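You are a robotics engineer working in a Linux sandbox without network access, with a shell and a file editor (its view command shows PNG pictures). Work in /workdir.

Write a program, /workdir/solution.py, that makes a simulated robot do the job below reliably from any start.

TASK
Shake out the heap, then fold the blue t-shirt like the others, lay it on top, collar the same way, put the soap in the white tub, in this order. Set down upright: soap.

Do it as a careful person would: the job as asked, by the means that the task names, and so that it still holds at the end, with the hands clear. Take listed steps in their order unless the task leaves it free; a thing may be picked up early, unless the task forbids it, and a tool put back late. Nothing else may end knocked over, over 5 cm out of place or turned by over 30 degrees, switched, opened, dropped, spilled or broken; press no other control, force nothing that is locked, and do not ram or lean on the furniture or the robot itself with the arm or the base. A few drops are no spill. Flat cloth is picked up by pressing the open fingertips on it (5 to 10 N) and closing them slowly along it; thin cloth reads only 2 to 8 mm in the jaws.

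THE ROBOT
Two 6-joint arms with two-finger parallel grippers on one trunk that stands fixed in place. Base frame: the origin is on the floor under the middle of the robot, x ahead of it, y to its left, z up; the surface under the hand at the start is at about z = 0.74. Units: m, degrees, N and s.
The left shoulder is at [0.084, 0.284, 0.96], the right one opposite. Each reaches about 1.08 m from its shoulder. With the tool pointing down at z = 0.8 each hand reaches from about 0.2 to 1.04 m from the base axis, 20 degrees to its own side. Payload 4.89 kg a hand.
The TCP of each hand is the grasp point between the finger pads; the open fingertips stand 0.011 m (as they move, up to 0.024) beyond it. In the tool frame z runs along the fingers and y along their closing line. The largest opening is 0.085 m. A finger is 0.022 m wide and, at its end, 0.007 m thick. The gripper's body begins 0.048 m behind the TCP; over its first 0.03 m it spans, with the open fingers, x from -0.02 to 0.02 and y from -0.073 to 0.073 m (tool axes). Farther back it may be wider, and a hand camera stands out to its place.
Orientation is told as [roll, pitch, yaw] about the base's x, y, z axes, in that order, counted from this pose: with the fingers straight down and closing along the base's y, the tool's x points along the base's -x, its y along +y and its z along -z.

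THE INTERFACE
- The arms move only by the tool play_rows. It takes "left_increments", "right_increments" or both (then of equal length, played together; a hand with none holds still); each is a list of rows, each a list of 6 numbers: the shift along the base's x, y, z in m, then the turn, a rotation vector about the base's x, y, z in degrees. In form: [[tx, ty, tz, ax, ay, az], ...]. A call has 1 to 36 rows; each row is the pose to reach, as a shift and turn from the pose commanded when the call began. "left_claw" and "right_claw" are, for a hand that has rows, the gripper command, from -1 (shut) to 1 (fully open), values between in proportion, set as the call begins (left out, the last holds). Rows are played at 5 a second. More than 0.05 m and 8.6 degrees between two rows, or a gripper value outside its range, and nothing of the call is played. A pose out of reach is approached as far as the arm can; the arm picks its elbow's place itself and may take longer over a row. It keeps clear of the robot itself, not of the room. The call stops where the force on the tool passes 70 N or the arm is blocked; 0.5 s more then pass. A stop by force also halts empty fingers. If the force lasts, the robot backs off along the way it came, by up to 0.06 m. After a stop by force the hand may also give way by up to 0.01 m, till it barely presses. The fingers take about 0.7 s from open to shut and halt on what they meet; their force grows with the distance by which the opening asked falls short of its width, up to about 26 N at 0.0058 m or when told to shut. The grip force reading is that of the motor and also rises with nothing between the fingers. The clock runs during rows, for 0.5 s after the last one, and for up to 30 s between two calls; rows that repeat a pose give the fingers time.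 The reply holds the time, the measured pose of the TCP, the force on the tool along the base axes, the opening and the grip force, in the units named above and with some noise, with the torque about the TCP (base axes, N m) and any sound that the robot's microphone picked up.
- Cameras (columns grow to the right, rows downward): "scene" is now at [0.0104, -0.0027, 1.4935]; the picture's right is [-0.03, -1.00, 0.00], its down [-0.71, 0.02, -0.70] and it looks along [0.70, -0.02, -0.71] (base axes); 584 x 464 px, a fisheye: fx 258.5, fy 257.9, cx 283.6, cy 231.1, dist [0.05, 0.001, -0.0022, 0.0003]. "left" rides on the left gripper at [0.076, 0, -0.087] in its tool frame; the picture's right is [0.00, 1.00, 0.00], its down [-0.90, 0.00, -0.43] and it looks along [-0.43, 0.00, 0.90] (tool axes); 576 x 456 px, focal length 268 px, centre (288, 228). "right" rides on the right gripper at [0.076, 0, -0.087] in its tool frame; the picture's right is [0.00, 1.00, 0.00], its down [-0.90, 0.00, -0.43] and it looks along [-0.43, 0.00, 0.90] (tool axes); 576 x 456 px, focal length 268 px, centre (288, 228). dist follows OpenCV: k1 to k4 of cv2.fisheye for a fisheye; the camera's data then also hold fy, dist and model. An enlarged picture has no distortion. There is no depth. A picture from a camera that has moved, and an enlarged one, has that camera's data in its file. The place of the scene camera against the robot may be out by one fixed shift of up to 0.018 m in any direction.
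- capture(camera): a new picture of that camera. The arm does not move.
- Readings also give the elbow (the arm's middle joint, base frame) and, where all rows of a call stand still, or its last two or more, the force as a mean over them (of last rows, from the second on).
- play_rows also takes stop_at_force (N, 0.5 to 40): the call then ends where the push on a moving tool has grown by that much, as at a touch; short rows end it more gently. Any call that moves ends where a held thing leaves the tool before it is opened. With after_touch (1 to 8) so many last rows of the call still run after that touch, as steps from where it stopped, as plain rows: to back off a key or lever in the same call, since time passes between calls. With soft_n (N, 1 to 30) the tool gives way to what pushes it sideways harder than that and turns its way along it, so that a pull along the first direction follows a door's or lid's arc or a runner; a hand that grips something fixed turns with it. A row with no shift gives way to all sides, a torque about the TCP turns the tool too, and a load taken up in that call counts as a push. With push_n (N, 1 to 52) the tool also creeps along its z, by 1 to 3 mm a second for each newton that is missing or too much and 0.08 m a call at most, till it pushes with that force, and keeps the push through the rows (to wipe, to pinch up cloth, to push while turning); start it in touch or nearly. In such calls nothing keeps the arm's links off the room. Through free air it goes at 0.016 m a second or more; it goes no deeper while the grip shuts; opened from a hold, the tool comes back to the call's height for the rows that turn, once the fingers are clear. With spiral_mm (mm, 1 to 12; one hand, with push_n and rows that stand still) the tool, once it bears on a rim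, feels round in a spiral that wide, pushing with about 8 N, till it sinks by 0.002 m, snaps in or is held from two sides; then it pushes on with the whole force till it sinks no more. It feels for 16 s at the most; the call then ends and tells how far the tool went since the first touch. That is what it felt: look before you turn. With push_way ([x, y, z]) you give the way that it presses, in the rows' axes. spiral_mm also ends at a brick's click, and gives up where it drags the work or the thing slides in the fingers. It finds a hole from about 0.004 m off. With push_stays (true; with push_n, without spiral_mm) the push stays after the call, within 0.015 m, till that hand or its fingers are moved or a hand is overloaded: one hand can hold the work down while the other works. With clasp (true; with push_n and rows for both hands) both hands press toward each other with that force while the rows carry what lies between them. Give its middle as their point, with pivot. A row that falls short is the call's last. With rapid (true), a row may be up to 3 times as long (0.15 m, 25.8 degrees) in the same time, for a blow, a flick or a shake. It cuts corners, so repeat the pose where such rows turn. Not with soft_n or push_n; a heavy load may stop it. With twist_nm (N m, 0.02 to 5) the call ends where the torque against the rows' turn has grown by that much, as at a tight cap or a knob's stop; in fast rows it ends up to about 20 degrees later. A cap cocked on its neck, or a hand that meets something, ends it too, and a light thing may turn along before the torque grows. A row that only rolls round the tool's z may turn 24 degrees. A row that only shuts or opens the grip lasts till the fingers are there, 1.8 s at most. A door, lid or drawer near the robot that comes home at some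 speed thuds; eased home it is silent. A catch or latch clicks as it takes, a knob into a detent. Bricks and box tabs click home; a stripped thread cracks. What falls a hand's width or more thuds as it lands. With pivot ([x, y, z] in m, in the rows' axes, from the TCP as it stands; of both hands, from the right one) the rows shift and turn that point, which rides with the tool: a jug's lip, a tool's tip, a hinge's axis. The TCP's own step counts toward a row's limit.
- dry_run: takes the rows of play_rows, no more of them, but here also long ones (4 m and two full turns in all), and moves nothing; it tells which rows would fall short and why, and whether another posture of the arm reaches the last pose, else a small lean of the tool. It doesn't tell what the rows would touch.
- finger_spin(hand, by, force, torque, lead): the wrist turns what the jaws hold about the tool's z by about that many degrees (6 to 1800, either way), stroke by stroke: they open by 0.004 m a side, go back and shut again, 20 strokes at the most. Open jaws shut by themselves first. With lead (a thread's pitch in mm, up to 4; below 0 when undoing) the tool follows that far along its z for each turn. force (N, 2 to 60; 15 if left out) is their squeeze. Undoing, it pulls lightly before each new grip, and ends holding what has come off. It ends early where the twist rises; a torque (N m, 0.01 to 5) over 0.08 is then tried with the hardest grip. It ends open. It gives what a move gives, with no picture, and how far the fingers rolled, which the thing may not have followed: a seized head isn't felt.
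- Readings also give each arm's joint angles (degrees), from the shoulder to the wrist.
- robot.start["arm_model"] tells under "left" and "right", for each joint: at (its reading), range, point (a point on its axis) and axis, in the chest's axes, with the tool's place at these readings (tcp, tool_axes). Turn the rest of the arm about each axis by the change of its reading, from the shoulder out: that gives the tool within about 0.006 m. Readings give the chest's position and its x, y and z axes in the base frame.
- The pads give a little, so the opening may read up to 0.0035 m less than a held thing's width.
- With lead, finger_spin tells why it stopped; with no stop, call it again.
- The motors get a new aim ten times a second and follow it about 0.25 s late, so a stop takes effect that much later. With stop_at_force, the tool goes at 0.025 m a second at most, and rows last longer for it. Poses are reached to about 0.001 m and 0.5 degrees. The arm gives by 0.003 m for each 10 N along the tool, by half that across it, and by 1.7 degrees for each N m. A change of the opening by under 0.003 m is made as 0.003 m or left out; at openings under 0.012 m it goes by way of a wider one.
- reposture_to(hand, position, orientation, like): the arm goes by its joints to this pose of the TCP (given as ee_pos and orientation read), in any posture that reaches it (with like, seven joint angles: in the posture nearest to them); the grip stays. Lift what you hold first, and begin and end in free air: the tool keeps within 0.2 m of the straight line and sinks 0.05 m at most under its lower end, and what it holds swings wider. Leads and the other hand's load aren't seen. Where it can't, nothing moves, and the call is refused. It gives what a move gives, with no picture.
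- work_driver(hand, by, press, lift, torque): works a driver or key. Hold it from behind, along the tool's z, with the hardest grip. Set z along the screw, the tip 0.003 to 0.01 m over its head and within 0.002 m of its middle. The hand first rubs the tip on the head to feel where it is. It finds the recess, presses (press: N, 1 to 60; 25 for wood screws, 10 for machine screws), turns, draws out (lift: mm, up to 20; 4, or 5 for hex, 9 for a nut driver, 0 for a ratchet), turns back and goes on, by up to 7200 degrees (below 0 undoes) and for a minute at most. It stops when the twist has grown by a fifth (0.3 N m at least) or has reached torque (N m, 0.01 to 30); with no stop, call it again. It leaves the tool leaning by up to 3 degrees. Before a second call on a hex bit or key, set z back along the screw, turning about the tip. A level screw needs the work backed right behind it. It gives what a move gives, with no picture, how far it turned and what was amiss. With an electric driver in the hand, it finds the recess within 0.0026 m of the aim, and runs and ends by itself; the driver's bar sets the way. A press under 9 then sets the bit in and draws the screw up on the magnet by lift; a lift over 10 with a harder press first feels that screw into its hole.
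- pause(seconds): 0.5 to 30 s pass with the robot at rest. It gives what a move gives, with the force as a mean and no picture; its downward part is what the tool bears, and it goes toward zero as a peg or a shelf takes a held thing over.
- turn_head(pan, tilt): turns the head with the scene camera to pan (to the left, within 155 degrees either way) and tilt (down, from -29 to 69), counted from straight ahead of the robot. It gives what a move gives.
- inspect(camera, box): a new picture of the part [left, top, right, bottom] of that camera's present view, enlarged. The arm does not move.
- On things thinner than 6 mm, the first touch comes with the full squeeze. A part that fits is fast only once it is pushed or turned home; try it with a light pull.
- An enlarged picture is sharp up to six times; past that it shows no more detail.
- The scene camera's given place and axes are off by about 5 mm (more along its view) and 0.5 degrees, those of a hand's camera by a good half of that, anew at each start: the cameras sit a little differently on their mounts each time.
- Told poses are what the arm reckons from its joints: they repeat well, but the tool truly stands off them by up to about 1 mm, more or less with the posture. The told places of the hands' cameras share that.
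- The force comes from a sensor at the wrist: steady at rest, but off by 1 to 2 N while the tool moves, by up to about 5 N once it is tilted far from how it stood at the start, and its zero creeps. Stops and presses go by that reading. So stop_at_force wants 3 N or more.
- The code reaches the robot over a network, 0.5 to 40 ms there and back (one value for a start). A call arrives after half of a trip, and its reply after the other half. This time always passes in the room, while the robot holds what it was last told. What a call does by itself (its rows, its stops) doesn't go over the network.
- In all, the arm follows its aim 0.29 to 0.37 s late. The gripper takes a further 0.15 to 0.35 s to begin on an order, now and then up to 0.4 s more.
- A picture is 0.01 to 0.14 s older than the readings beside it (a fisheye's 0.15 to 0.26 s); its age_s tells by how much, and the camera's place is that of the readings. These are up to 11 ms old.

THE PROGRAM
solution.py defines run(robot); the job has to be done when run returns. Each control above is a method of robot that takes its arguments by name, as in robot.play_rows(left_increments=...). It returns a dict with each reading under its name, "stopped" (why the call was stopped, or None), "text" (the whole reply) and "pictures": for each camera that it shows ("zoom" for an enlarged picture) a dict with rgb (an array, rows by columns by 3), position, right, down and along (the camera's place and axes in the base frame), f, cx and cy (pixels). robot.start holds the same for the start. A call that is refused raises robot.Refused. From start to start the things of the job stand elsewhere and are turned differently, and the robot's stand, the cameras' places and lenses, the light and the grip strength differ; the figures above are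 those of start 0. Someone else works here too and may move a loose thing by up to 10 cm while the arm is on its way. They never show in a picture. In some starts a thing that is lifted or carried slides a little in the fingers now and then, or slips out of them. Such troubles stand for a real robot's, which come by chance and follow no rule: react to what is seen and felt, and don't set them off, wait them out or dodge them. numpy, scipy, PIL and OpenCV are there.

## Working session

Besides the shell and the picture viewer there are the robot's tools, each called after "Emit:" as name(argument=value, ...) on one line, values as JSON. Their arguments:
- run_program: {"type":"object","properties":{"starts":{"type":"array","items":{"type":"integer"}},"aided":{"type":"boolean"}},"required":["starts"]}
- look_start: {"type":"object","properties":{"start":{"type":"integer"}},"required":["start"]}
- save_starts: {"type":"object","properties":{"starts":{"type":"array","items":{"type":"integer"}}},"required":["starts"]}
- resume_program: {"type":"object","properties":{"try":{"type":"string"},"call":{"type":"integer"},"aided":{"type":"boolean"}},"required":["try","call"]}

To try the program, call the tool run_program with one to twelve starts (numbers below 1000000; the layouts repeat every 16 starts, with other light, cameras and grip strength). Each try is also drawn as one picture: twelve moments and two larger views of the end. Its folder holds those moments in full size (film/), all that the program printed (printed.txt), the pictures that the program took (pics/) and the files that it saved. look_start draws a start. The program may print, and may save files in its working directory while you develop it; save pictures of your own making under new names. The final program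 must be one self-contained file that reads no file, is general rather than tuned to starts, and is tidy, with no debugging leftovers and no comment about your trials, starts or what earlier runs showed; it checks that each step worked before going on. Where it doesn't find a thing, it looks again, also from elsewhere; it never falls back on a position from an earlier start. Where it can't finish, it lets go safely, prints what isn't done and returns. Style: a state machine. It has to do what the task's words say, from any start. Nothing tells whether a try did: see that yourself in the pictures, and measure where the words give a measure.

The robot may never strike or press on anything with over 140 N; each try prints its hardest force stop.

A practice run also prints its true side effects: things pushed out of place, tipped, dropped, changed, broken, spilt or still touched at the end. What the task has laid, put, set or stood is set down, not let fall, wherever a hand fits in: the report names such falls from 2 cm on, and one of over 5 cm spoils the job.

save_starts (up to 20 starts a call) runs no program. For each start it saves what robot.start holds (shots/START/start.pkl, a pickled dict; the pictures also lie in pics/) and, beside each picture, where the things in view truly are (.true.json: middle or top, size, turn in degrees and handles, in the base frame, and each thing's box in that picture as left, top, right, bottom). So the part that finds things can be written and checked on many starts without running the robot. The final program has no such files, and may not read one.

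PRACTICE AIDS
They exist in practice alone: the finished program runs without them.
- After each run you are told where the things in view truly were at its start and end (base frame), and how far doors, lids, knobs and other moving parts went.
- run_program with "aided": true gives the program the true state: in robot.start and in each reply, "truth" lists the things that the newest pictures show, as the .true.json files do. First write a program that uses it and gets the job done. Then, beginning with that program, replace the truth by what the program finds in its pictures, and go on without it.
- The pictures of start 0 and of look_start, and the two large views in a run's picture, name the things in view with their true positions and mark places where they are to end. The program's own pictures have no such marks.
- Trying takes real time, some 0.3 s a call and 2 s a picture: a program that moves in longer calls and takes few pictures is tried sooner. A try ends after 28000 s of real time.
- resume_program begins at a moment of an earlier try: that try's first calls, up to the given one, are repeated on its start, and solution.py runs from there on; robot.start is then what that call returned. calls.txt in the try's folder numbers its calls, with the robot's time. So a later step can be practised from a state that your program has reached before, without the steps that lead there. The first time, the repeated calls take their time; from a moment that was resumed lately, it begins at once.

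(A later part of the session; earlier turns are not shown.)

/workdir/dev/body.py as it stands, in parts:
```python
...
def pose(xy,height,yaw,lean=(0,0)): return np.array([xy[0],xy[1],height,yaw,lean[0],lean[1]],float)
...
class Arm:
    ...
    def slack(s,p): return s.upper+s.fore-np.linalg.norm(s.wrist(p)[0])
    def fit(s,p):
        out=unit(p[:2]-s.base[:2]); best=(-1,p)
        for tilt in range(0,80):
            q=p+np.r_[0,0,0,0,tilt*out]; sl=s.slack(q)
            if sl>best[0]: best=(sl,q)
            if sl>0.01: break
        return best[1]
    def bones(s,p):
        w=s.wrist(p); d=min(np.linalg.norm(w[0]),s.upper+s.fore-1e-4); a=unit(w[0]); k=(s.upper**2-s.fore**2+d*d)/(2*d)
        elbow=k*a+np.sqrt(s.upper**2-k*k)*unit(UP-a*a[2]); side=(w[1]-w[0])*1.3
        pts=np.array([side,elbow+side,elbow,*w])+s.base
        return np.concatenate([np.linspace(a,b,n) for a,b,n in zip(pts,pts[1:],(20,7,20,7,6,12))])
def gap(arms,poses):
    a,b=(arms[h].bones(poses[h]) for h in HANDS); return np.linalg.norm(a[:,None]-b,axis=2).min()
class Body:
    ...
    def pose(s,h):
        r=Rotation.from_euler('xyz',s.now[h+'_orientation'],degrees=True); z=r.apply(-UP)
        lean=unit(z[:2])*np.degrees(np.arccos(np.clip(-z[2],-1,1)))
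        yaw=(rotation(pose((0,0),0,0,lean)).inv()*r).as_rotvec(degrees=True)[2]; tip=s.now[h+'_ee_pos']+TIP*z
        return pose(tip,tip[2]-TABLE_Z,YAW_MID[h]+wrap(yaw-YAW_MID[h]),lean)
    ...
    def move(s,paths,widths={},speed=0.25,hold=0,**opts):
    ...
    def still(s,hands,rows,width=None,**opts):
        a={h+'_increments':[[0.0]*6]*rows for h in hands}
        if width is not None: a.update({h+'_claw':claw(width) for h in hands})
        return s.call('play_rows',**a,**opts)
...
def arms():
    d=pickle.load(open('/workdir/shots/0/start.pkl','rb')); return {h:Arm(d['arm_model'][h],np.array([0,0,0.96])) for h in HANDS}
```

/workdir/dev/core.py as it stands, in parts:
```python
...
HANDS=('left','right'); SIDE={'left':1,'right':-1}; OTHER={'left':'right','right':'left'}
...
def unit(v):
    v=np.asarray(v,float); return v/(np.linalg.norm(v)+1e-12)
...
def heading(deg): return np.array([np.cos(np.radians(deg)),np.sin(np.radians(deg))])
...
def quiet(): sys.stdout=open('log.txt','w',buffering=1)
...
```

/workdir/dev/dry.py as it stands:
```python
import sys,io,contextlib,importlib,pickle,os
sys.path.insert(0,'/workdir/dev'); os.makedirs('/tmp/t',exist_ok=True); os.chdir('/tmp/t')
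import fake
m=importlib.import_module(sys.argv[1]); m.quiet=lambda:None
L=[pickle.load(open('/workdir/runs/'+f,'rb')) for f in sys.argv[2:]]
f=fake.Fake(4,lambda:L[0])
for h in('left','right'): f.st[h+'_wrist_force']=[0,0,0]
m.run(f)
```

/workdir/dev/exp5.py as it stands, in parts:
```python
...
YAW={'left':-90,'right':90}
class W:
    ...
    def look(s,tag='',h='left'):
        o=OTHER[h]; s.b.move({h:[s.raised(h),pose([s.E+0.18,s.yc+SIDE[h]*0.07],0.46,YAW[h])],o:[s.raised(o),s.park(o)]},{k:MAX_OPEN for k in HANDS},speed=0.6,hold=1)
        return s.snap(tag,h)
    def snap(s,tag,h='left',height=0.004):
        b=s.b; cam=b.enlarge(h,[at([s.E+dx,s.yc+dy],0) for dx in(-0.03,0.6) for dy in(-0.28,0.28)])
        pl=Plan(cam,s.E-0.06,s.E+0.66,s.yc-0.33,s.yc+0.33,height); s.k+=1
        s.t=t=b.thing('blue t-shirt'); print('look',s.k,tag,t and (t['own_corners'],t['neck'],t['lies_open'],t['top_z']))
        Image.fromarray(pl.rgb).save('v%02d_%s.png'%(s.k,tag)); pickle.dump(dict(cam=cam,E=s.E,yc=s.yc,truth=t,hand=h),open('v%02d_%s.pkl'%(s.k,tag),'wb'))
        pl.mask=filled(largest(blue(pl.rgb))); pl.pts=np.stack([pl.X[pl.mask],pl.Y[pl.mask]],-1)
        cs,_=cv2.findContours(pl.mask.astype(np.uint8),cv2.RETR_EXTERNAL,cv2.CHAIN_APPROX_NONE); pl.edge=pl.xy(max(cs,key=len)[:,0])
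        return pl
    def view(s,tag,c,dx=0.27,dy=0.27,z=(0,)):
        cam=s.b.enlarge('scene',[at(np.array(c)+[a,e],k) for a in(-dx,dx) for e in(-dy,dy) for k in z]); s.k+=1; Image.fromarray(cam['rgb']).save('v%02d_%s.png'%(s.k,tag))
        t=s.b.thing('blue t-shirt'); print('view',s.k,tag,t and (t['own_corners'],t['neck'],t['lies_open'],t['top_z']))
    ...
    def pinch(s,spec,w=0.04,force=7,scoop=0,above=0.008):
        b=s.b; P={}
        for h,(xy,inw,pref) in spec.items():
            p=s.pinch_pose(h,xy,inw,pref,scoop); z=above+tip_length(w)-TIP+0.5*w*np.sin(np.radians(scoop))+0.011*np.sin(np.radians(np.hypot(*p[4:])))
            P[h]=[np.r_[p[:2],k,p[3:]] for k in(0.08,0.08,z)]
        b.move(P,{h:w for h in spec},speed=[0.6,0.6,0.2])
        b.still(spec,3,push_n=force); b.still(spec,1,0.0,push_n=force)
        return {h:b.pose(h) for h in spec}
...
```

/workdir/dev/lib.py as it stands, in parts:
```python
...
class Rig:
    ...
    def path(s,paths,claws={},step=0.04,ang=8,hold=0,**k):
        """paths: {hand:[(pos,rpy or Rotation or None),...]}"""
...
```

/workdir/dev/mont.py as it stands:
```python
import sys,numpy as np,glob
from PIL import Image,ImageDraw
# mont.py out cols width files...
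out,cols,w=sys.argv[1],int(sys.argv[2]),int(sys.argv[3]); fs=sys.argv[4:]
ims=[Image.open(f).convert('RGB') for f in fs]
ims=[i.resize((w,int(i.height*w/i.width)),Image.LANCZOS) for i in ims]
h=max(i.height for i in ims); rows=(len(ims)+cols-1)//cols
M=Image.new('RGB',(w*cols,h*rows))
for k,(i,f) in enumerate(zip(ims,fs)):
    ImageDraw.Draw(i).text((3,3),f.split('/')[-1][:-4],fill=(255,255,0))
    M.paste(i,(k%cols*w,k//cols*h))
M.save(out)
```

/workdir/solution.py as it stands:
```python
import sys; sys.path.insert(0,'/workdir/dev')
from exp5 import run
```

```bash
cd /workdir; rm runs/015_start4/v01*; python dev/mont.py dev/v/m.png 4 450 runs/015_start4/v*.png; cut -c1-170 runs/015_start4/log.txt
```

```text
look 1 start ([[0.523, 0.212, 0.745], [0.516, -0.11, 0.751], [0.83, -0.156, 0.76], [0.842, 0.266, 0.743]], [0.971, 0.046, 0.742], 0.86, 0.767)
#3 t101 l(0.945 0.156 0.008|-90 0 -10) F0,-0,0 o40.5 g0 r(0.955 -0.064 0.011|85 2 28) F-2,1,1 o40.8 g0
#4 t102 l(0.945 0.155 0.002|-90 0 -10) F1,-0,5 o40.5 g1 r(0.955 -0.060 0.005|85 2 28) F-2,-1,4 o40.8 g0
#5 t104 l(0.945 0.154 0.004|-90 0 -10) F-0,-0,7 o3.2 g24 r(0.955 -0.060 0.006|85 2 28) F-3,-1,7 o3.2 g24
#6 t106 l(0.800 0.153 0.495|-90 45 0) F2,0,0 o3.2 g24 r(0.800 -0.062 0.495|90 45 0) F-0,-0,-1 o3.2 g24
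#7 t108 l(0.800 0.167 0.499|-90 45 -0) F1,-2,-0 o3.2 g24 r(0.800 -0.076 0.499|90 45 -0) F0,1,-1 o3.2 g24 stopped in row 1 (left hand): the force on the tool changed by as
w 0.23757032959629215
#8 t114 l(0.550 0.163 0.020|-90 45 0) F2,-1,1 o3.2 g24 r(0.550 -0.074 0.019|90 45 0) F-0,1,-0 o2.7 g24
view 2 static ([[0.962, 0.205, 0.752], [0.972, -0.115, 0.742], [0.639, -0.084, 0.741], [0.64, 0.227, 0.741]], [0.569, 0.04, 0.769], 0.82, 0.788)
#11 t117 l(0.450 0.164 0.500|-90 45 -0) F2,-1,0 o3.2 g23 r(0.450 -0.074 0.500|90 45 -0) F-1,1,-1 o2.7 g24
#12 t120 l(0.550 0.164 0.020|-90 45 -0) F2,-1,0 o3.2 g24 r(0.549 -0.073 0.020|90 45 -0) F-0,0,-0 o2.7 g24
view 3 A ([[0.957, 0.205, 0.756], [0.956, -0.114, 0.742], [0.564, -0.09, 0.741], [0.6, 0.213, 0.741]], [0.57, 0.04, 0.768], 0.78, 0.789)
#15 t123 l(0.450 0.164 0.500|-90 45 0) F2,-1,-0 o3.2 g24 r(0.451 -0.075 0.500|90 45 0) F-0,0,-0 o2.7 g23
#16 t126 l(0.550 0.164 0.020|-90 45 0) F2,-1,0 o3.2 g24 r(0.550 -0.073 0.020|90 45 -0) F0,1,-1 o2.7 g24
view 4 B ([[0.837, 0.214, 0.742], [0.832, -0.094, 0.747], [0.639, -0.095, 0.741], [0.63, 0.164, 0.741]], [0.569, 0.041, 0.77], 0.66, 0.789)
#19 t129 l(0.450 0.164 0.500|-90 45 0) F1,-0,0 o3.2 g23 r(0.450 -0.074 0.499|90 45 0) F-0,0,-1 o2.7 g23
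#20 t132 l(0.549 0.164 0.021|-90 45 0) F2,-0,0 o3.2 g23 r(0.549 -0.074 0.020|90 45 -0) F-0,0,-1 o2.7 g23
view 5 C ([[0.96, 0.192, 0.752], [0.974, -0.105, 0.742], [0.607, -0.113, 0.741], [0.62, 0.209, 0.741]], [0.568, 0.04, 0.77], 0.82, 0.789)
```

View /workdir/dev/v/m.png

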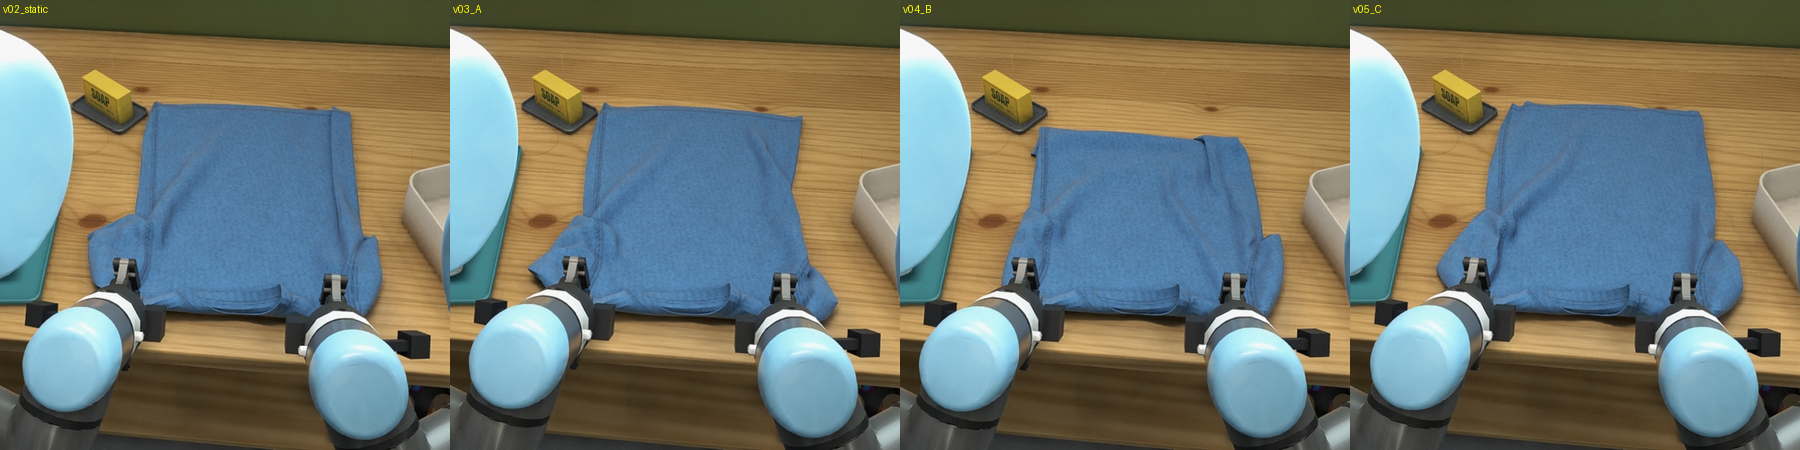

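```bash
cd /workdir; cat > dev/exp6.py <<'E'
from exp5 import *
def pair(s,keys,w,tw=0,**k):
    return s.b.move({h:[pose([x,s.yc+SIDE[h]*w/2],z,YAW[h]-SIDE[h]*tw,(l,0)) for x,z,l in keys] for h in HANDS},**k)
def run(robot):
    quiet(); s=W(robot,0.5,0.045); b=s.b; E=s.E; pl=s.snap('start'); nk=np.array(s.t['neck'][:2]); sh={}
    for h in HANDS:
        e=pl.edge[(pl.edge[:,1]-nk[1])*SIDE[h]>0]; e=e[np.abs(np.linalg.norm(e-nk,axis=1)-0.1).argmin()]
        sh[h]=e+0.008*unit(pl.pts[np.linalg.norm(pl.pts-e,axis=1)<0.03].mean(0)-e)
    s.pinch({h:(sh[h],np.array([-1.0,0]),YAW[h]) for h in HANDS},w=0.03); w=np.linalg.norm(sh['left']-sh['right'])
    pair(s,[(E+0.4,0.12,25),(E+0.3,0.35,30),(E+0.2,0.52,60)],w-0.05,35,speed=0.35)
    pair(s,[(E+0.2,0.52,60)],w,35)
    pair(s,[(E+0.2,0.52,60)],w+0.05,35,stop_at_force=3); w=b.pose('left')[1]-b.pose('right')[1]-0.008; print('w',w)
    s.view('hang',(E+0.2,s.yc),0.02,0.25,(0.05,0.55))
    C=(E+0.26,s.yc); end=[(E+0.10,0.07,40),(E+0.05,0.02,40)]
    pair(s,[(E+0.53,0.50,65),(E+0.53,0.45,62),(E+0.48,0.39,55)]+end,w,35,speed=0.25); s.view('static35',C)
    for tw,l in((35,30),(70,30),(35,0),(0,0)):
        keys=[(E+0.39,0.49,l),(E+0.26,0.43,l),(E+0.2,0.3,l),(E+0.16,0.16,l)]
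        pair(s,[(E+0.1,0.3,l),(E-0.05,0.52,l)],w,tw,speed=0.4,hold=4)
        pair(s,keys+end,w,tw,speed=[0.75]*len(keys)+[0.25,0.2]); s.view('fling%d_%d'%(tw,l),C)
    b.still(HANDS,1,0.03); b.move({h:[b.pose(h)+[-0.03,0,0.01,0,0,0]] for h in HANDS}); s.look('end')
E
sed -i 's/exp5/exp6/' solution.py; python dev/dry.py exp6 010_start4/v03_flat.pkl | grep -v "^view\|^look" | cut -c1-150 | grep -v "^#"
```

```text
w 0.23521412429522992
```

Emit:
resume_program(try="010_start4", call=60, aided=true)

```text
start 4: the program ran to its end; ended at 151 s after 34 calls; force stops 0; side effects: none; picture: runs/016_start4/film.png
truly, at the start (base frame, m): blue t-shirt middle [0.747, 0.01, 0.775], its own corners (two of the hem, then the upper outer ends) [[0.828, 0.005, 0.742], [0.752, -0.013, 0.741], [0.73, 0.108, 0.741], [0.808, -0.063, 0.743]], the middle of its top edge [0.656, 0.063, 0.741], 17% lying open; soap middle [0.943, 0.281, 0.772], turned 53.0 degrees; wash tub top [0.706, -0.36, 0.744], turned -68.0 degrees; white tub middle [0.706, -0.36, 0.777], turned -68.0 degrees
truly, at the end (base frame, m): blue t-shirt middle [0.681, 0.047, 0.753], its own corners (two of the hem, then the upper outer ends) [[0.821, 0.213, 0.75], [0.852, -0.021, 0.742], [0.654, -0.046, 0.741], [0.629, 0.165, 0.741]], the middle of its top edge [0.546, 0.051, 0.745], 56% lying open; soap middle [0.943, 0.281, 0.772], turned 53.0 degrees; wash tub top [0.706, -0.36, 0.744], turned -68.0 degrees; white tub middle [0.706, -0.36, 0.777], turned -68.0 degrees
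```

```bash
cd /workdir; rm runs/016_start4/v01*; python dev/mont.py dev/v/m.png 4 450 runs/016_start4/v*.png; cut -c1-170 runs/016_start4/log.txt | grep -v "^#"
```

```text
look 1 start ([[0.523, 0.212, 0.745], [0.516, -0.11, 0.751], [0.83, -0.156, 0.76], [0.842, 0.266, 0.743]], [0.971, 0.046, 0.742], 0.86, 0.767)
w 0.20869494432766747
view 2 hang ([[0.693, 0.196, 0.833], [0.678, -0.038, 0.824], [0.667, -0.079, 1.115], [0.66, 0.168, 1.117]], [0.695, 0.041, 1.259], 0.13, 1.275)
view 3 static35 ([[0.966, 0.202, 0.748], [0.988, -0.093, 0.742], [0.659, -0.067, 0.741], [0.675, 0.165, 0.741]], [0.547, 0.042, 0.758], 0.79, 0.784)
view 4 fling35_30 ([[0.88, 0.204, 0.745], [0.899, -0.052, 0.742], [0.619, -0.039, 0.744], [0.6, 0.156, 0.741]], [0.546, 0.042, 0.758], 0.6, 0.804)
view 5 fling70_30 ([[0.872, 0.199, 0.748], [0.88, -0.05, 0.742], [0.604, -0.062, 0.745], [0.613, 0.173, 0.741]], [0.542, 0.042, 0.753], 0.61, 0.79)
view 6 fling35_0 ([[0.836, 0.207, 0.75], [0.855, -0.046, 0.742], [0.663, -0.049, 0.757], [0.632, 0.199, 0.741]], [0.549, 0.042, 0.756], 0.57, 0.805)
view 7 fling0_0 ([[0.821, 0.213, 0.75], [0.852, -0.021, 0.742], [0.655, -0.046, 0.741], [0.629, 0.165, 0.741]], [0.557, 0.043, 0.763], 0.54, 0.808)
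look 8 end ([[0.821, 0.213, 0.75], [0.852, -0.021, 0.742], [0.654, -0.046, 0.741], [0.629, 0.165, 0.741]], [0.546, 0.051, 0.745], 0.56, 0.807)
```

View /workdir/dev/v/m.png

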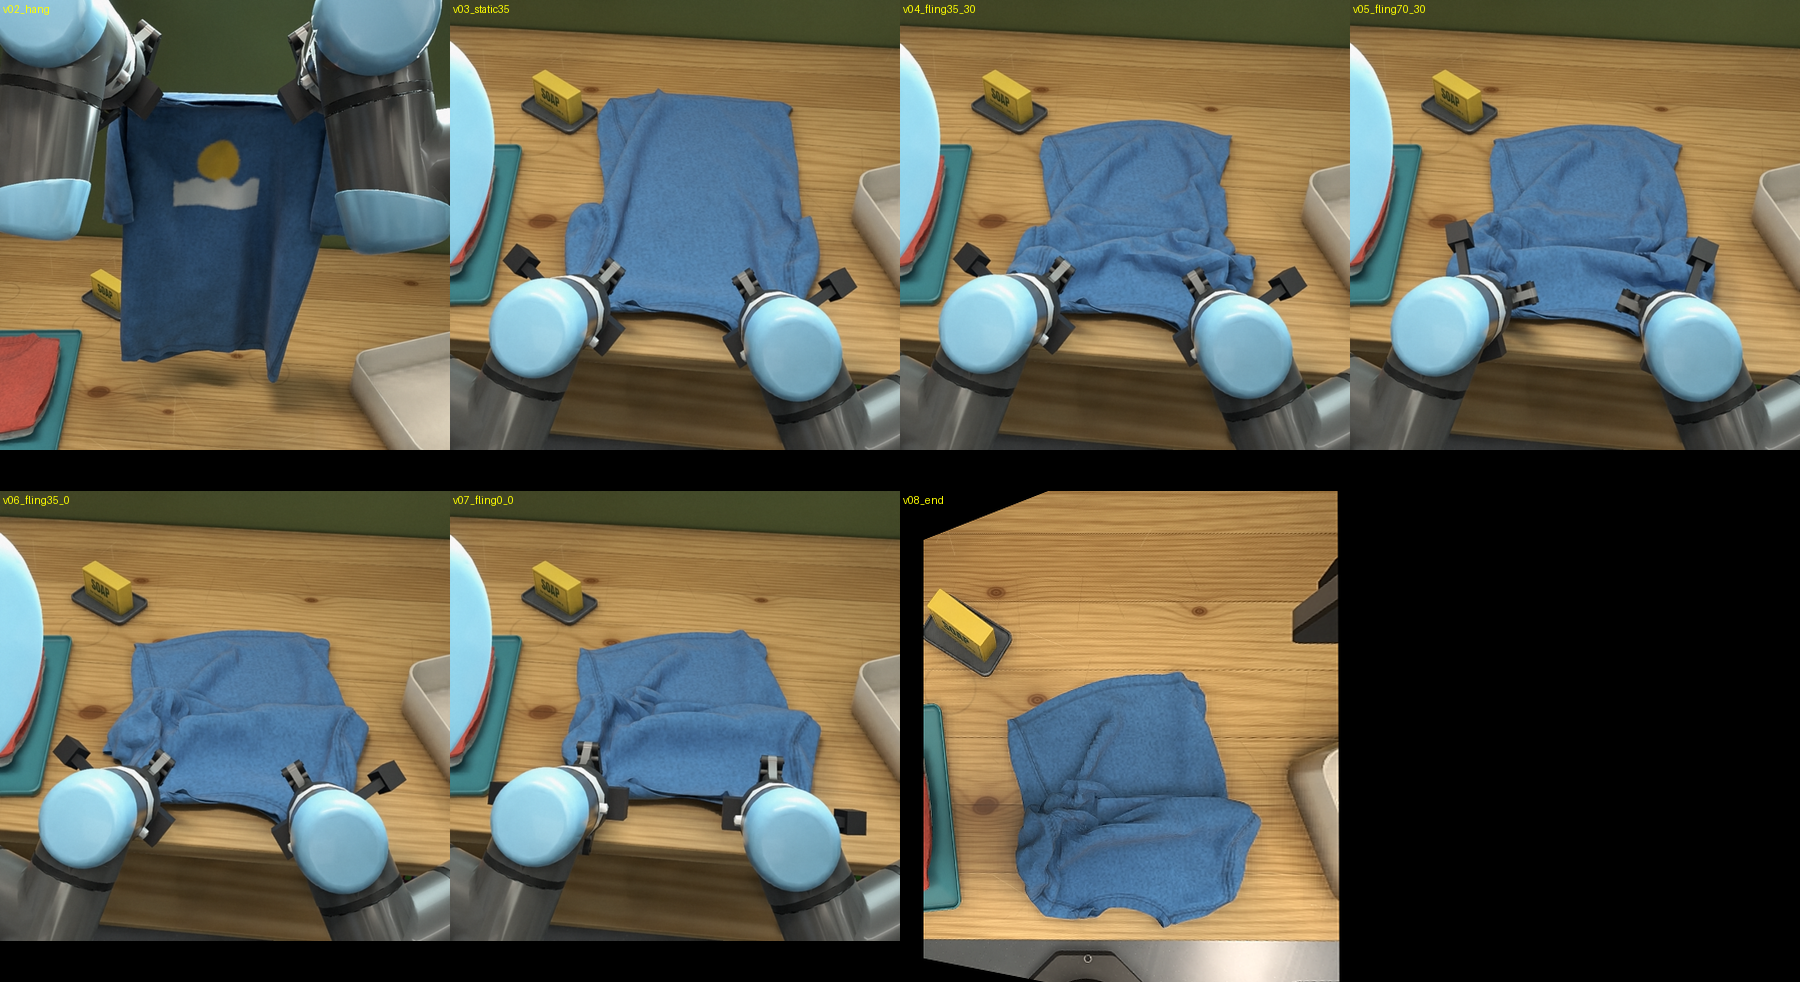

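```bash
cd /workdir/dev; cat > /tmp/cross.py <<'E'
import sys; sys.path.insert(0,'/workdir/dev')
from body import *
A=arms()
leans=[np.zeros(2)]+[r*heading(a) for r in(20,40) for a in range(0,360,45)]
def best(c,z,th,half=0.09):
    n=heading(th)  # direction from right hand to left hand
    B={h:[(l,A[h].bones(pose(c+SIDE[h]*half*n,z,0,l))) for l in leans if A[h].slack(pose(c+SIDE[h]*half*n,z,0,l))>0.01] for h in HANDS}
    r=[(np.linalg.norm(a[:,None]-b,axis=2).min(),l,m) for l,a in B['left'] for m,b in B['right']]
    g,l,m=max(r,key=lambda t:t[0]); v=gap(A,{h:pose(c+SIDE[h]*half*n,z,0) for h in HANDS})
    return '%.3f/%.3f L%s R%s'%(v,g,l.round().astype(int),m.round().astype(int))
for c in((0.42,0.12),(0.57,0.05),(0.57,0.15),(0.67,0.05)):
  for z in(0,0.24):
    print(c,z)
    for ths in((0,-45,-70,-90),(180,225,250,270)): print('   ',*['%d: %s |'%(th,best(np.array(c),z,th)) for th in ths])
E
python /tmp/cross.py
```

```text
(0.42, 0.12) 0
    0: 0.092/0.207 L[-40   0] R[28 28] | -45: 0.059/0.196 L[-28  28] R[28 28] | -70: 0.003/0.198 L[-28  28] R[40  0] | -90: 0.002/0.193 L[28 28] R[-40   0] |
    180: 0.120/0.211 L[40  0] R[-40   0] | 225: 0.080/0.204 L[28 28] R[-14 -14] | 250: 0.042/0.193 L[40  0] R[-40   0] | 270: 0.002/0.193 L[28 28] R[-40   0] |
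(0.42, 0.12) 0.24
    0: 0.092/0.207 L[-40   0] R[28 28] | -45: 0.059/0.189 L[-14  14] R[28 28] | -70: 0.003/0.178 L[-40   0] R[28 28] | -90: 0.002/0.181 L[40  0] R[-20   0] |
    180: 0.120/0.211 L[40  0] R[-40   0] | 225: 0.080/0.193 L[40  0] R[-28  28] | 250: 0.042/0.183 L[ 14 -14] R[-40   0] | 270: 0.002/0.181 L[40  0] R[-20   0] |
(0.57, 0.05) 0
    0: 0.093/0.207 L[-28 -28] R[40  0] | -45: 0.071/0.201 L[-20   0] R[ 28 -28] | -70: 0.012/0.194 L[-14  14] R[40  0] | -90: 0.002/0.183 L[-40   0] R[40  0] |
    180: 0.103/0.207 L[40  0] R[-28  28] | 225: 0.076/0.197 L[40  0] R[-20   0] | 250: 0.026/0.194 L[40  0] R[-14 -14] | 270: 0.002/0.183 L[-40   0] R[40  0] |
(0.57, 0.05) 0.24
    0: 0.093/0.203 L[-28 -28] R[28 28] | -45: 0.071/0.189 L[-14  14] R[28 28] | -70: 0.012/0.180 L[-14 -14] R[40  0] | -90: 0.002/0.164 L[40  0] R[-14  14] |
    180: 0.103/0.207 L[40  0] R[-28  28] | 225: 0.076/0.191 L[40  0] R[0 0] | 250: 0.026/0.183 L[40  0] R[-14  14] | 270: 0.002/0.164 L[40  0] R[-14  14] |
(0.57, 0.15) 0
    0: 0.085/0.207 L[-40   0] R[28 28] | -45: 0.056/0.201 L[-20   0] R[ 28 -28] | -70: 0.003/0.194 L[-14  14] R[40  0] | -90: 0.004/0.183 L[-28  28] R[40  0] |
    180: 0.112/0.207 L[40  0] R[-28  28] | 225: 0.079/0.196 L[28 28] R[-14  14] | 250: 0.046/0.185 L[28 28] R[-28  28] | 270: 0.004/0.183 L[-28  28] R[40  0] |
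(0.57, 0.15) 0.24
    0: 0.085/0.203 L[-28 -28] R[28 28] | -45: 0.056/0.189 L[-14  14] R[28 28] | -70: 0.003/0.174 L[-20   0] R[28 28] | -90: 0.004/0.162 L[40  0] R[-14  14] |
    180: 0.112/0.207 L[40  0] R[-28  28] | 225: 0.079/0.187 L[20  0] R[-28  28] | 250: 0.046/0.183 L[40  0] R[-14  14] | 270: 0.004/0.162 L[40  0] R[-14  14] |
(0.67, 0.05) 0
    0: 0.091/0.207 L[-28 -28] R[40  0] | -45: 0.067/0.193 L[-28 -28] R[40  0] | -70: 0.006/0.189 L[-20   0] R[40  0] | -90: 0.008/0.172 L[-20   0] R[40  0] |
    180: 0.098/0.207 L[40  0] R[-28  28] | 225: 0.073/0.192 L[40  0] R[-14  14] | 250: 0.025/0.183 L[40  0] R[-14  14] | 270: 0.008/0.172 L[-20   0] R[40  0] |
(0.67, 0.05) 0.24
    0: 0.091/0.203 L[-28 -28] R[28 28] | -45: 0.067/0.183 L[-28 -28] R[28 28] | -70: 0.006/0.164 L[-28 -28] R[28 28] | -90: 0.008/0.158 L[-28 -28] R[40  0] |
    180: 0.098/0.196 L[40  0] R[ 0 40] | 225: 0.073/0.180 L[40  0] R[ 0 20] | 250: 0.023/0.163 L[ 28 -28] R[-14  14] | 270: 0.008/0.158 L[-28 -28] R[40  0] |
```

```bash
cd /workdir/dev; cat > /tmp/cross.py <<'E'
import sys; sys.path.insert(0,'/workdir/dev')
from body import *
A=arms()
def G(c,z,th,L,R,half=0.09):
    n=heading(th); P={'left':pose(np.array(c)+half*n,z,0,L),'right':pose(np.array(c)-half*n,z,0,R)}
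    return gap(A,{h:A[h].fit(P[h]) for h in HANDS})
locs=[(E,yc) for E in(0.35,0.5) for yc in(0.0,0.1,0.2)]
print('pinch')
for a in(0,15,25,35):
    print(a,*['b%d:%s'%(b,[int(1000*G((E+0.05,yc),0,-90,(-a,8),(b,-8))) for E,yc in locs]) for b in(30,40,50)])
print('air')
for dx in(0.05,0.14):
  for z in(0.1,0.25):
    for L,R in(((-25,8),(40,-8)),((-25,8),(40,15)),((-35,0),(40,10)),((-25,-15),(45,20)),((-15,0),(55,10))):
        print(dx,z,L,R,[min(int(1000*G((E+dx,yc),z,th,L,R)) for E,yc in locs) for th in(-90,-70,-45,-20,0,30,60,90)])
E
python /tmp/cross.py
```

```text
pinch
0 b30:[27, 13, 5, 58, 42, 33] b40:[59, 46, 35, 93, 80, 72] b50:[83, 74, 69, 120, 113, 111]
15 b30:[94, 77, 67, 125, 109, 100] b40:[125, 111, 102, 161, 148, 140] b50:[149, 140, 135, 157, 182, 177]
25 b30:[136, 122, 111, 165, 152, 142] b40:[168, 155, 146, 188, 188, 182] b50:[188, 184, 179, 170, 188, 188]
35 b30:[177, 164, 154, 157, 180, 179] b40:[188, 188, 184, 188, 188, 188] b50:[188, 188, 183, 188, 188, 188]
air
0.05 0.1 (-25, 8) (40, -8) [152, 133, 97, 77, 73, 96, 142, 174]
0.05 0.1 (-25, 8) (40, 15) [137, 164, 125, 113, 129, 172, 195, 184]
0.05 0.1 (-35, 0) (40, 10) [157, 136, 97, 82, 98, 143, 189, 186]
0.05 0.1 (-25, -15) (45, 20) [139, 143, 112, 113, 136, 180, 205, 195]
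0.05 0.1 (-15, 0) (55, 10) [141, 139, 99, 86, 99, 139, 179, 185]
0.05 0.25 (-25, 8) (40, -8) [94, 62, 14, 42, 50, 84, 144, 174]
0.05 0.25 (-25, 8) (40, 15) [137, 114, 95, 91, 113, 164, 195, 184]
0.05 0.25 (-35, 0) (40, 10) [130, 75, 59, 50, 74, 133, 184, 186]
0.05 0.25 (-25, -15) (45, 20) [139, 139, 101, 104, 129, 177, 205, 195]
0.05 0.25 (-15, 0) (55, 10) [141, 131, 87, 73, 92, 138, 185, 185]
0.14 0.1 (-25, 8) (40, -8) [103, 109, 93, 90, 113, 141, 188, 174]
0.14 0.1 (-25, 8) (40, 15) [149, 150, 138, 141, 159, 200, 195, 184]
0.14 0.1 (-35, 0) (40, 10) [155, 122, 71, 89, 113, 168, 199, 186]
0.14 0.1 (-25, -15) (45, 20) [151, 179, 162, 153, 168, 209, 205, 195]
0.14 0.1 (-15, 0) (55, 10) [151, 187, 161, 140, 144, 177, 197, 185]
0.14 0.25 (-25, 8) (40, -8) [50, 45, 35, 15, 33, 83, 167, 174]
0.14 0.25 (-25, 8) (40, 15) [113, 97, 73, 43, 74, 150, 195, 184]
0.14 0.25 (-35, 0) (40, 10) [98, 70, 14, 12, 51, 116, 186, 186]
0.14 0.25 (-25, -15) (45, 20) [151, 167, 124, 114, 141, 194, 205, 195]
0.14 0.25 (-15, 0) (55, 10) [151, 127, 107, 103, 113, 159, 197, 185]
```

```bash
cd /workdir; ls; ls dev runs; cat dev/body.py
```

```text
dev
pics
runs
shots
solution.py
start0
dev:
__pycache__
body.py
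cal_test.py
core.py
dry.py
exp1.py
exp2.py
exp3.py
exp4.py
exp5.py
exp6.py
fake.py
kin.py
lib.py
mont.py
rows.py
v

runs:
002_start0
003_start0
004_start0
005_start0
005_start1
005_start3
005_start5
006_start0
006_start1
006_start10
006_start6
006_start7
006_start8
007_start8
008_start0
009_start0
009_start1
009_start11
009_start12
009_start2
009_start3
009_start4
009_start5
009_start8
009_start9
010_start4
011_start4
012_start4
013_start4
014_start4
015_start4
016_start4
import numpy as np, cv2, time, os, re, sys, json, pickle
from scipy.spatial.transform import Rotation
from PIL import Image
from core import HANDS,SIDE,OTHER,TABLE_Z,UP,MAX_OPEN,unit,turn,heading,angle_of,wrap,at,claw,project,Plan,blue,largest,filled,quiet,startno,load
TIP=0.024
YAW_MID={'left':-16,'right':35}
def perp(v): return np.array([-v[1],v[0]])
def tip_length(w): return TIP-0.013*(w/MAX_OPEN)**2.3
def pose(xy,height,yaw,lean=(0,0)): return np.array([xy[0],xy[1],height,yaw,lean[0],lean[1]],float)
def rotation(p): return Rotation.from_rotvec([p[5],-p[4],0],degrees=True)*Rotation.from_rotvec([0,0,p[3]],degrees=True)
def tool(p):
    r=rotation(p); return at(p,p[2])+TIP*r.apply(UP),r
class Halt(Exception): pass
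class Arm:
    def __init__(s,m,chest):
        p=np.array(m['point'])+chest; n=unit(m['axis'][1]); flat=lambda v:np.linalg.norm(v-(v@n)*n)
        s.base=p[0]; s.upper=flat(p[3]-p[1]); s.fore=flat(p[4]-p[3]); s.offset=(p[5]-p[0])@n
        z=np.array(m['tool_axes'][2]); d=np.array(m['tcp'])+chest-p[5]; s.tool=d@z; s.link=np.linalg.norm(d-s.tool*z)
    def wrist(s,p):
        tcp,rot=tool(p); z=rot.apply(-UP); w3=tcp-s.tool*z-s.base
        pan=np.arctan2(w3[1],w3[0])-np.arcsin(np.clip(s.offset/np.hypot(*w3[:2]),-1,1))
        n=np.array([-np.sin(pan),np.cos(pan),0]); w2=w3+s.link*unit(np.cross(n,z))
        return w2-(w2@n)*n,w2,w3,tcp-s.base
    def slack(s,p): return s.upper+s.fore-np.linalg.norm(s.wrist(p)[0])
    def fit(s,p):
        out=unit(p[:2]-s.base[:2]); best=(-1,p)
        for tilt in range(0,80):
            q=p+np.r_[0,0,0,0,tilt*out]; sl=s.slack(q)
            if sl>best[0]: best=(sl,q)
            if sl>0.01: break
        return best[1]
    def bones(s,p):
        w=s.wrist(p); d=min(np.linalg.norm(w[0]),s.upper+s.fore-1e-4); a=unit(w[0]); k=(s.upper**2-s.fore**2+d*d)/(2*d)
        elbow=k*a+np.sqrt(s.upper**2-k*k)*unit(UP-a*a[2]); side=(w[1]-w[0])*1.3
        pts=np.array([side,elbow+side,elbow,*w])+s.base
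        return np.concatenate([np.linspace(a,b,n) for a,b,n in zip(pts,pts[1:],(20,7,20,7,6,12))])
def gap(arms,poses):
    a,b=(arms[h].bones(poses[h]) for h in HANDS); return np.linalg.norm(a[:,None]-b,axis=2).min()
class Body:
    def __init__(s,robot):
        s.robot=robot; s.now=dict(robot.start); s.truth=robot.start.get('truth'); s.n=0
        s.arms={h:Arm(robot.start['arm_model'][h],np.array([0,0,0.96])) for h in HANDS}
        if 'left_ee_pos' not in s.now: s.call('pause',seconds=0.5)
    def call(s,name,**k):
        t=time.time(); r=getattr(s.robot,name)(**k); s.n+=1
        s.now.update(r); s.truth=r.get('truth') or s.truth
        s.short=any('out of reach' in k for k in r)
        extra=[l for l in r['text'].split('\n') if not l.startswith(('left_','right_','chest','head','time_s','left joints','right joints','stops so'))]
        if name in('play_rows','pause'):
            f=lambda h:'%s(%.3f %.3f %.3f|%.0f %.0f %.0f) F%.0f,%.0f,%.0f o%.1f g%.0f'%(h[0],*s.pose(h),*s.now[h+'_wrist_force'],s.opening(h)*1000,s.now[h+'_grip_force'])
            print('#%d t%.0f'%(s.n,s.now['time_s']),*[f(h) for h in HANDS if h+'_increments' in k],*extra)
        return r
    def opening(s,h): return s.now[h+'_opening']
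    def pose(s,h):
        r=Rotation.from_euler('xyz',s.now[h+'_orientation'],degrees=True); z=r.apply(-UP)
        lean=unit(z[:2])*np.degrees(np.arccos(np.clip(-z[2],-1,1)))
        yaw=(rotation(pose((0,0),0,0,lean)).inv()*r).as_rotvec(degrees=True)[2]; tip=s.now[h+'_ee_pos']+TIP*z
        return pose(tip,tip[2]-TABLE_Z,YAW_MID[h]+wrap(yaw-YAW_MID[h]),lean)
    def rows(s,paths,speed):
        legs={h:[s.pose(h),*p] for h,p in paths.items()}; count=max(map(len,legs.values()))
        keys=np.array([l+[l[-1]]*(count-len(l)) for l in legs.values()]).swapaxes(0,1); rows=[keys[0]]
        def between(a,b,v):
            d=b-a; size=max(np.linalg.norm(d[:,:3],axis=1).max()+TIP*np.radians(np.linalg.norm(d[:,4:],axis=1).max()),1e-6)
            n=max(size/(v/5*0.998),np.linalg.norm(d[:,3:],axis=1).max()/(8.4*max(1,v/0.25)))
            return np.linspace(a,b,int(np.ceil(n))+1)[1:]
        for a,b,v in zip(keys,keys[1:],np.broadcast_to(speed,count-1)):
            for row in between(a,b,v):
                rows+=list(between(rows[-1],np.array([s.arms[h].fit(p) for h,p in zip(legs,row)]),0.25 if v<=0.25 else 0.75))
        return np.array(rows)
    def move(s,paths,widths={},speed=0.25,hold=0,**opts):
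        rows=s.rows(paths,speed); rows=np.concatenate([rows,*[rows[-1:]]*hold])
        if np.max(speed)>0.25: opts['rapid']=True
        here={h:s.pose(h) for h in HANDS}; g=min(gap(s.arms,{**here,**dict(zip(paths,r))}) for r in rows)
        if g<0.13: print('gap %.3f'%g)
        for i in range(0,len(rows)-1,36):
            a=dict(opts)
            for k,h in enumerate(paths):
                p0,r0=tool(rows[i,k])
                a[h+'_increments']=[[*(p-p0).tolist(),*(r*r0.inv()).as_rotvec(degrees=True).tolist()] for p,r in map(tool,rows[i+1:i+37,k])]
                if i==0 and h in widths: a[h+'_claw']=claw(widths[h])
            r=s.call('play_rows',**a)
            if r['stopped'] and 'stop_at_force' in opts: return
            if r['stopped'] or s.short: raise Halt(r['stopped'] or 'short')
    def still(s,hands,rows,width=None,**opts):
        a={h+'_increments':[[0.0]*6]*rows for h in hands}
        if width is not None: a.update({h+'_claw':claw(width) for h in hands})
        return s.call('play_rows',**a,**opts)
    def capture(s,c): return s.call('capture',camera=c)['pictures'][c]
    def enlarge(s,c,pts):
        cam=s.capture(c); H,W=cam['rgb'].shape[:2]; uv=project(cam,pts)
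        lo=np.clip(uv.min(0),0,[W-20,H-20]); hi=np.clip(uv.max(0),lo+20,[W,H])
        return s.call('inspect',camera=c,box=[int(v) for v in(*lo,*hi)])['pictures']['zoom']
    def thing(s,name):
        for t in s.truth or []:
            if t['name']==name: return t
def arms():
    d=pickle.load(open('/workdir/shots/0/start.pkl','rb')); return {h:Arm(d['arm_model'][h],np.array([0,0,0.96])) for h in HANDS}
```

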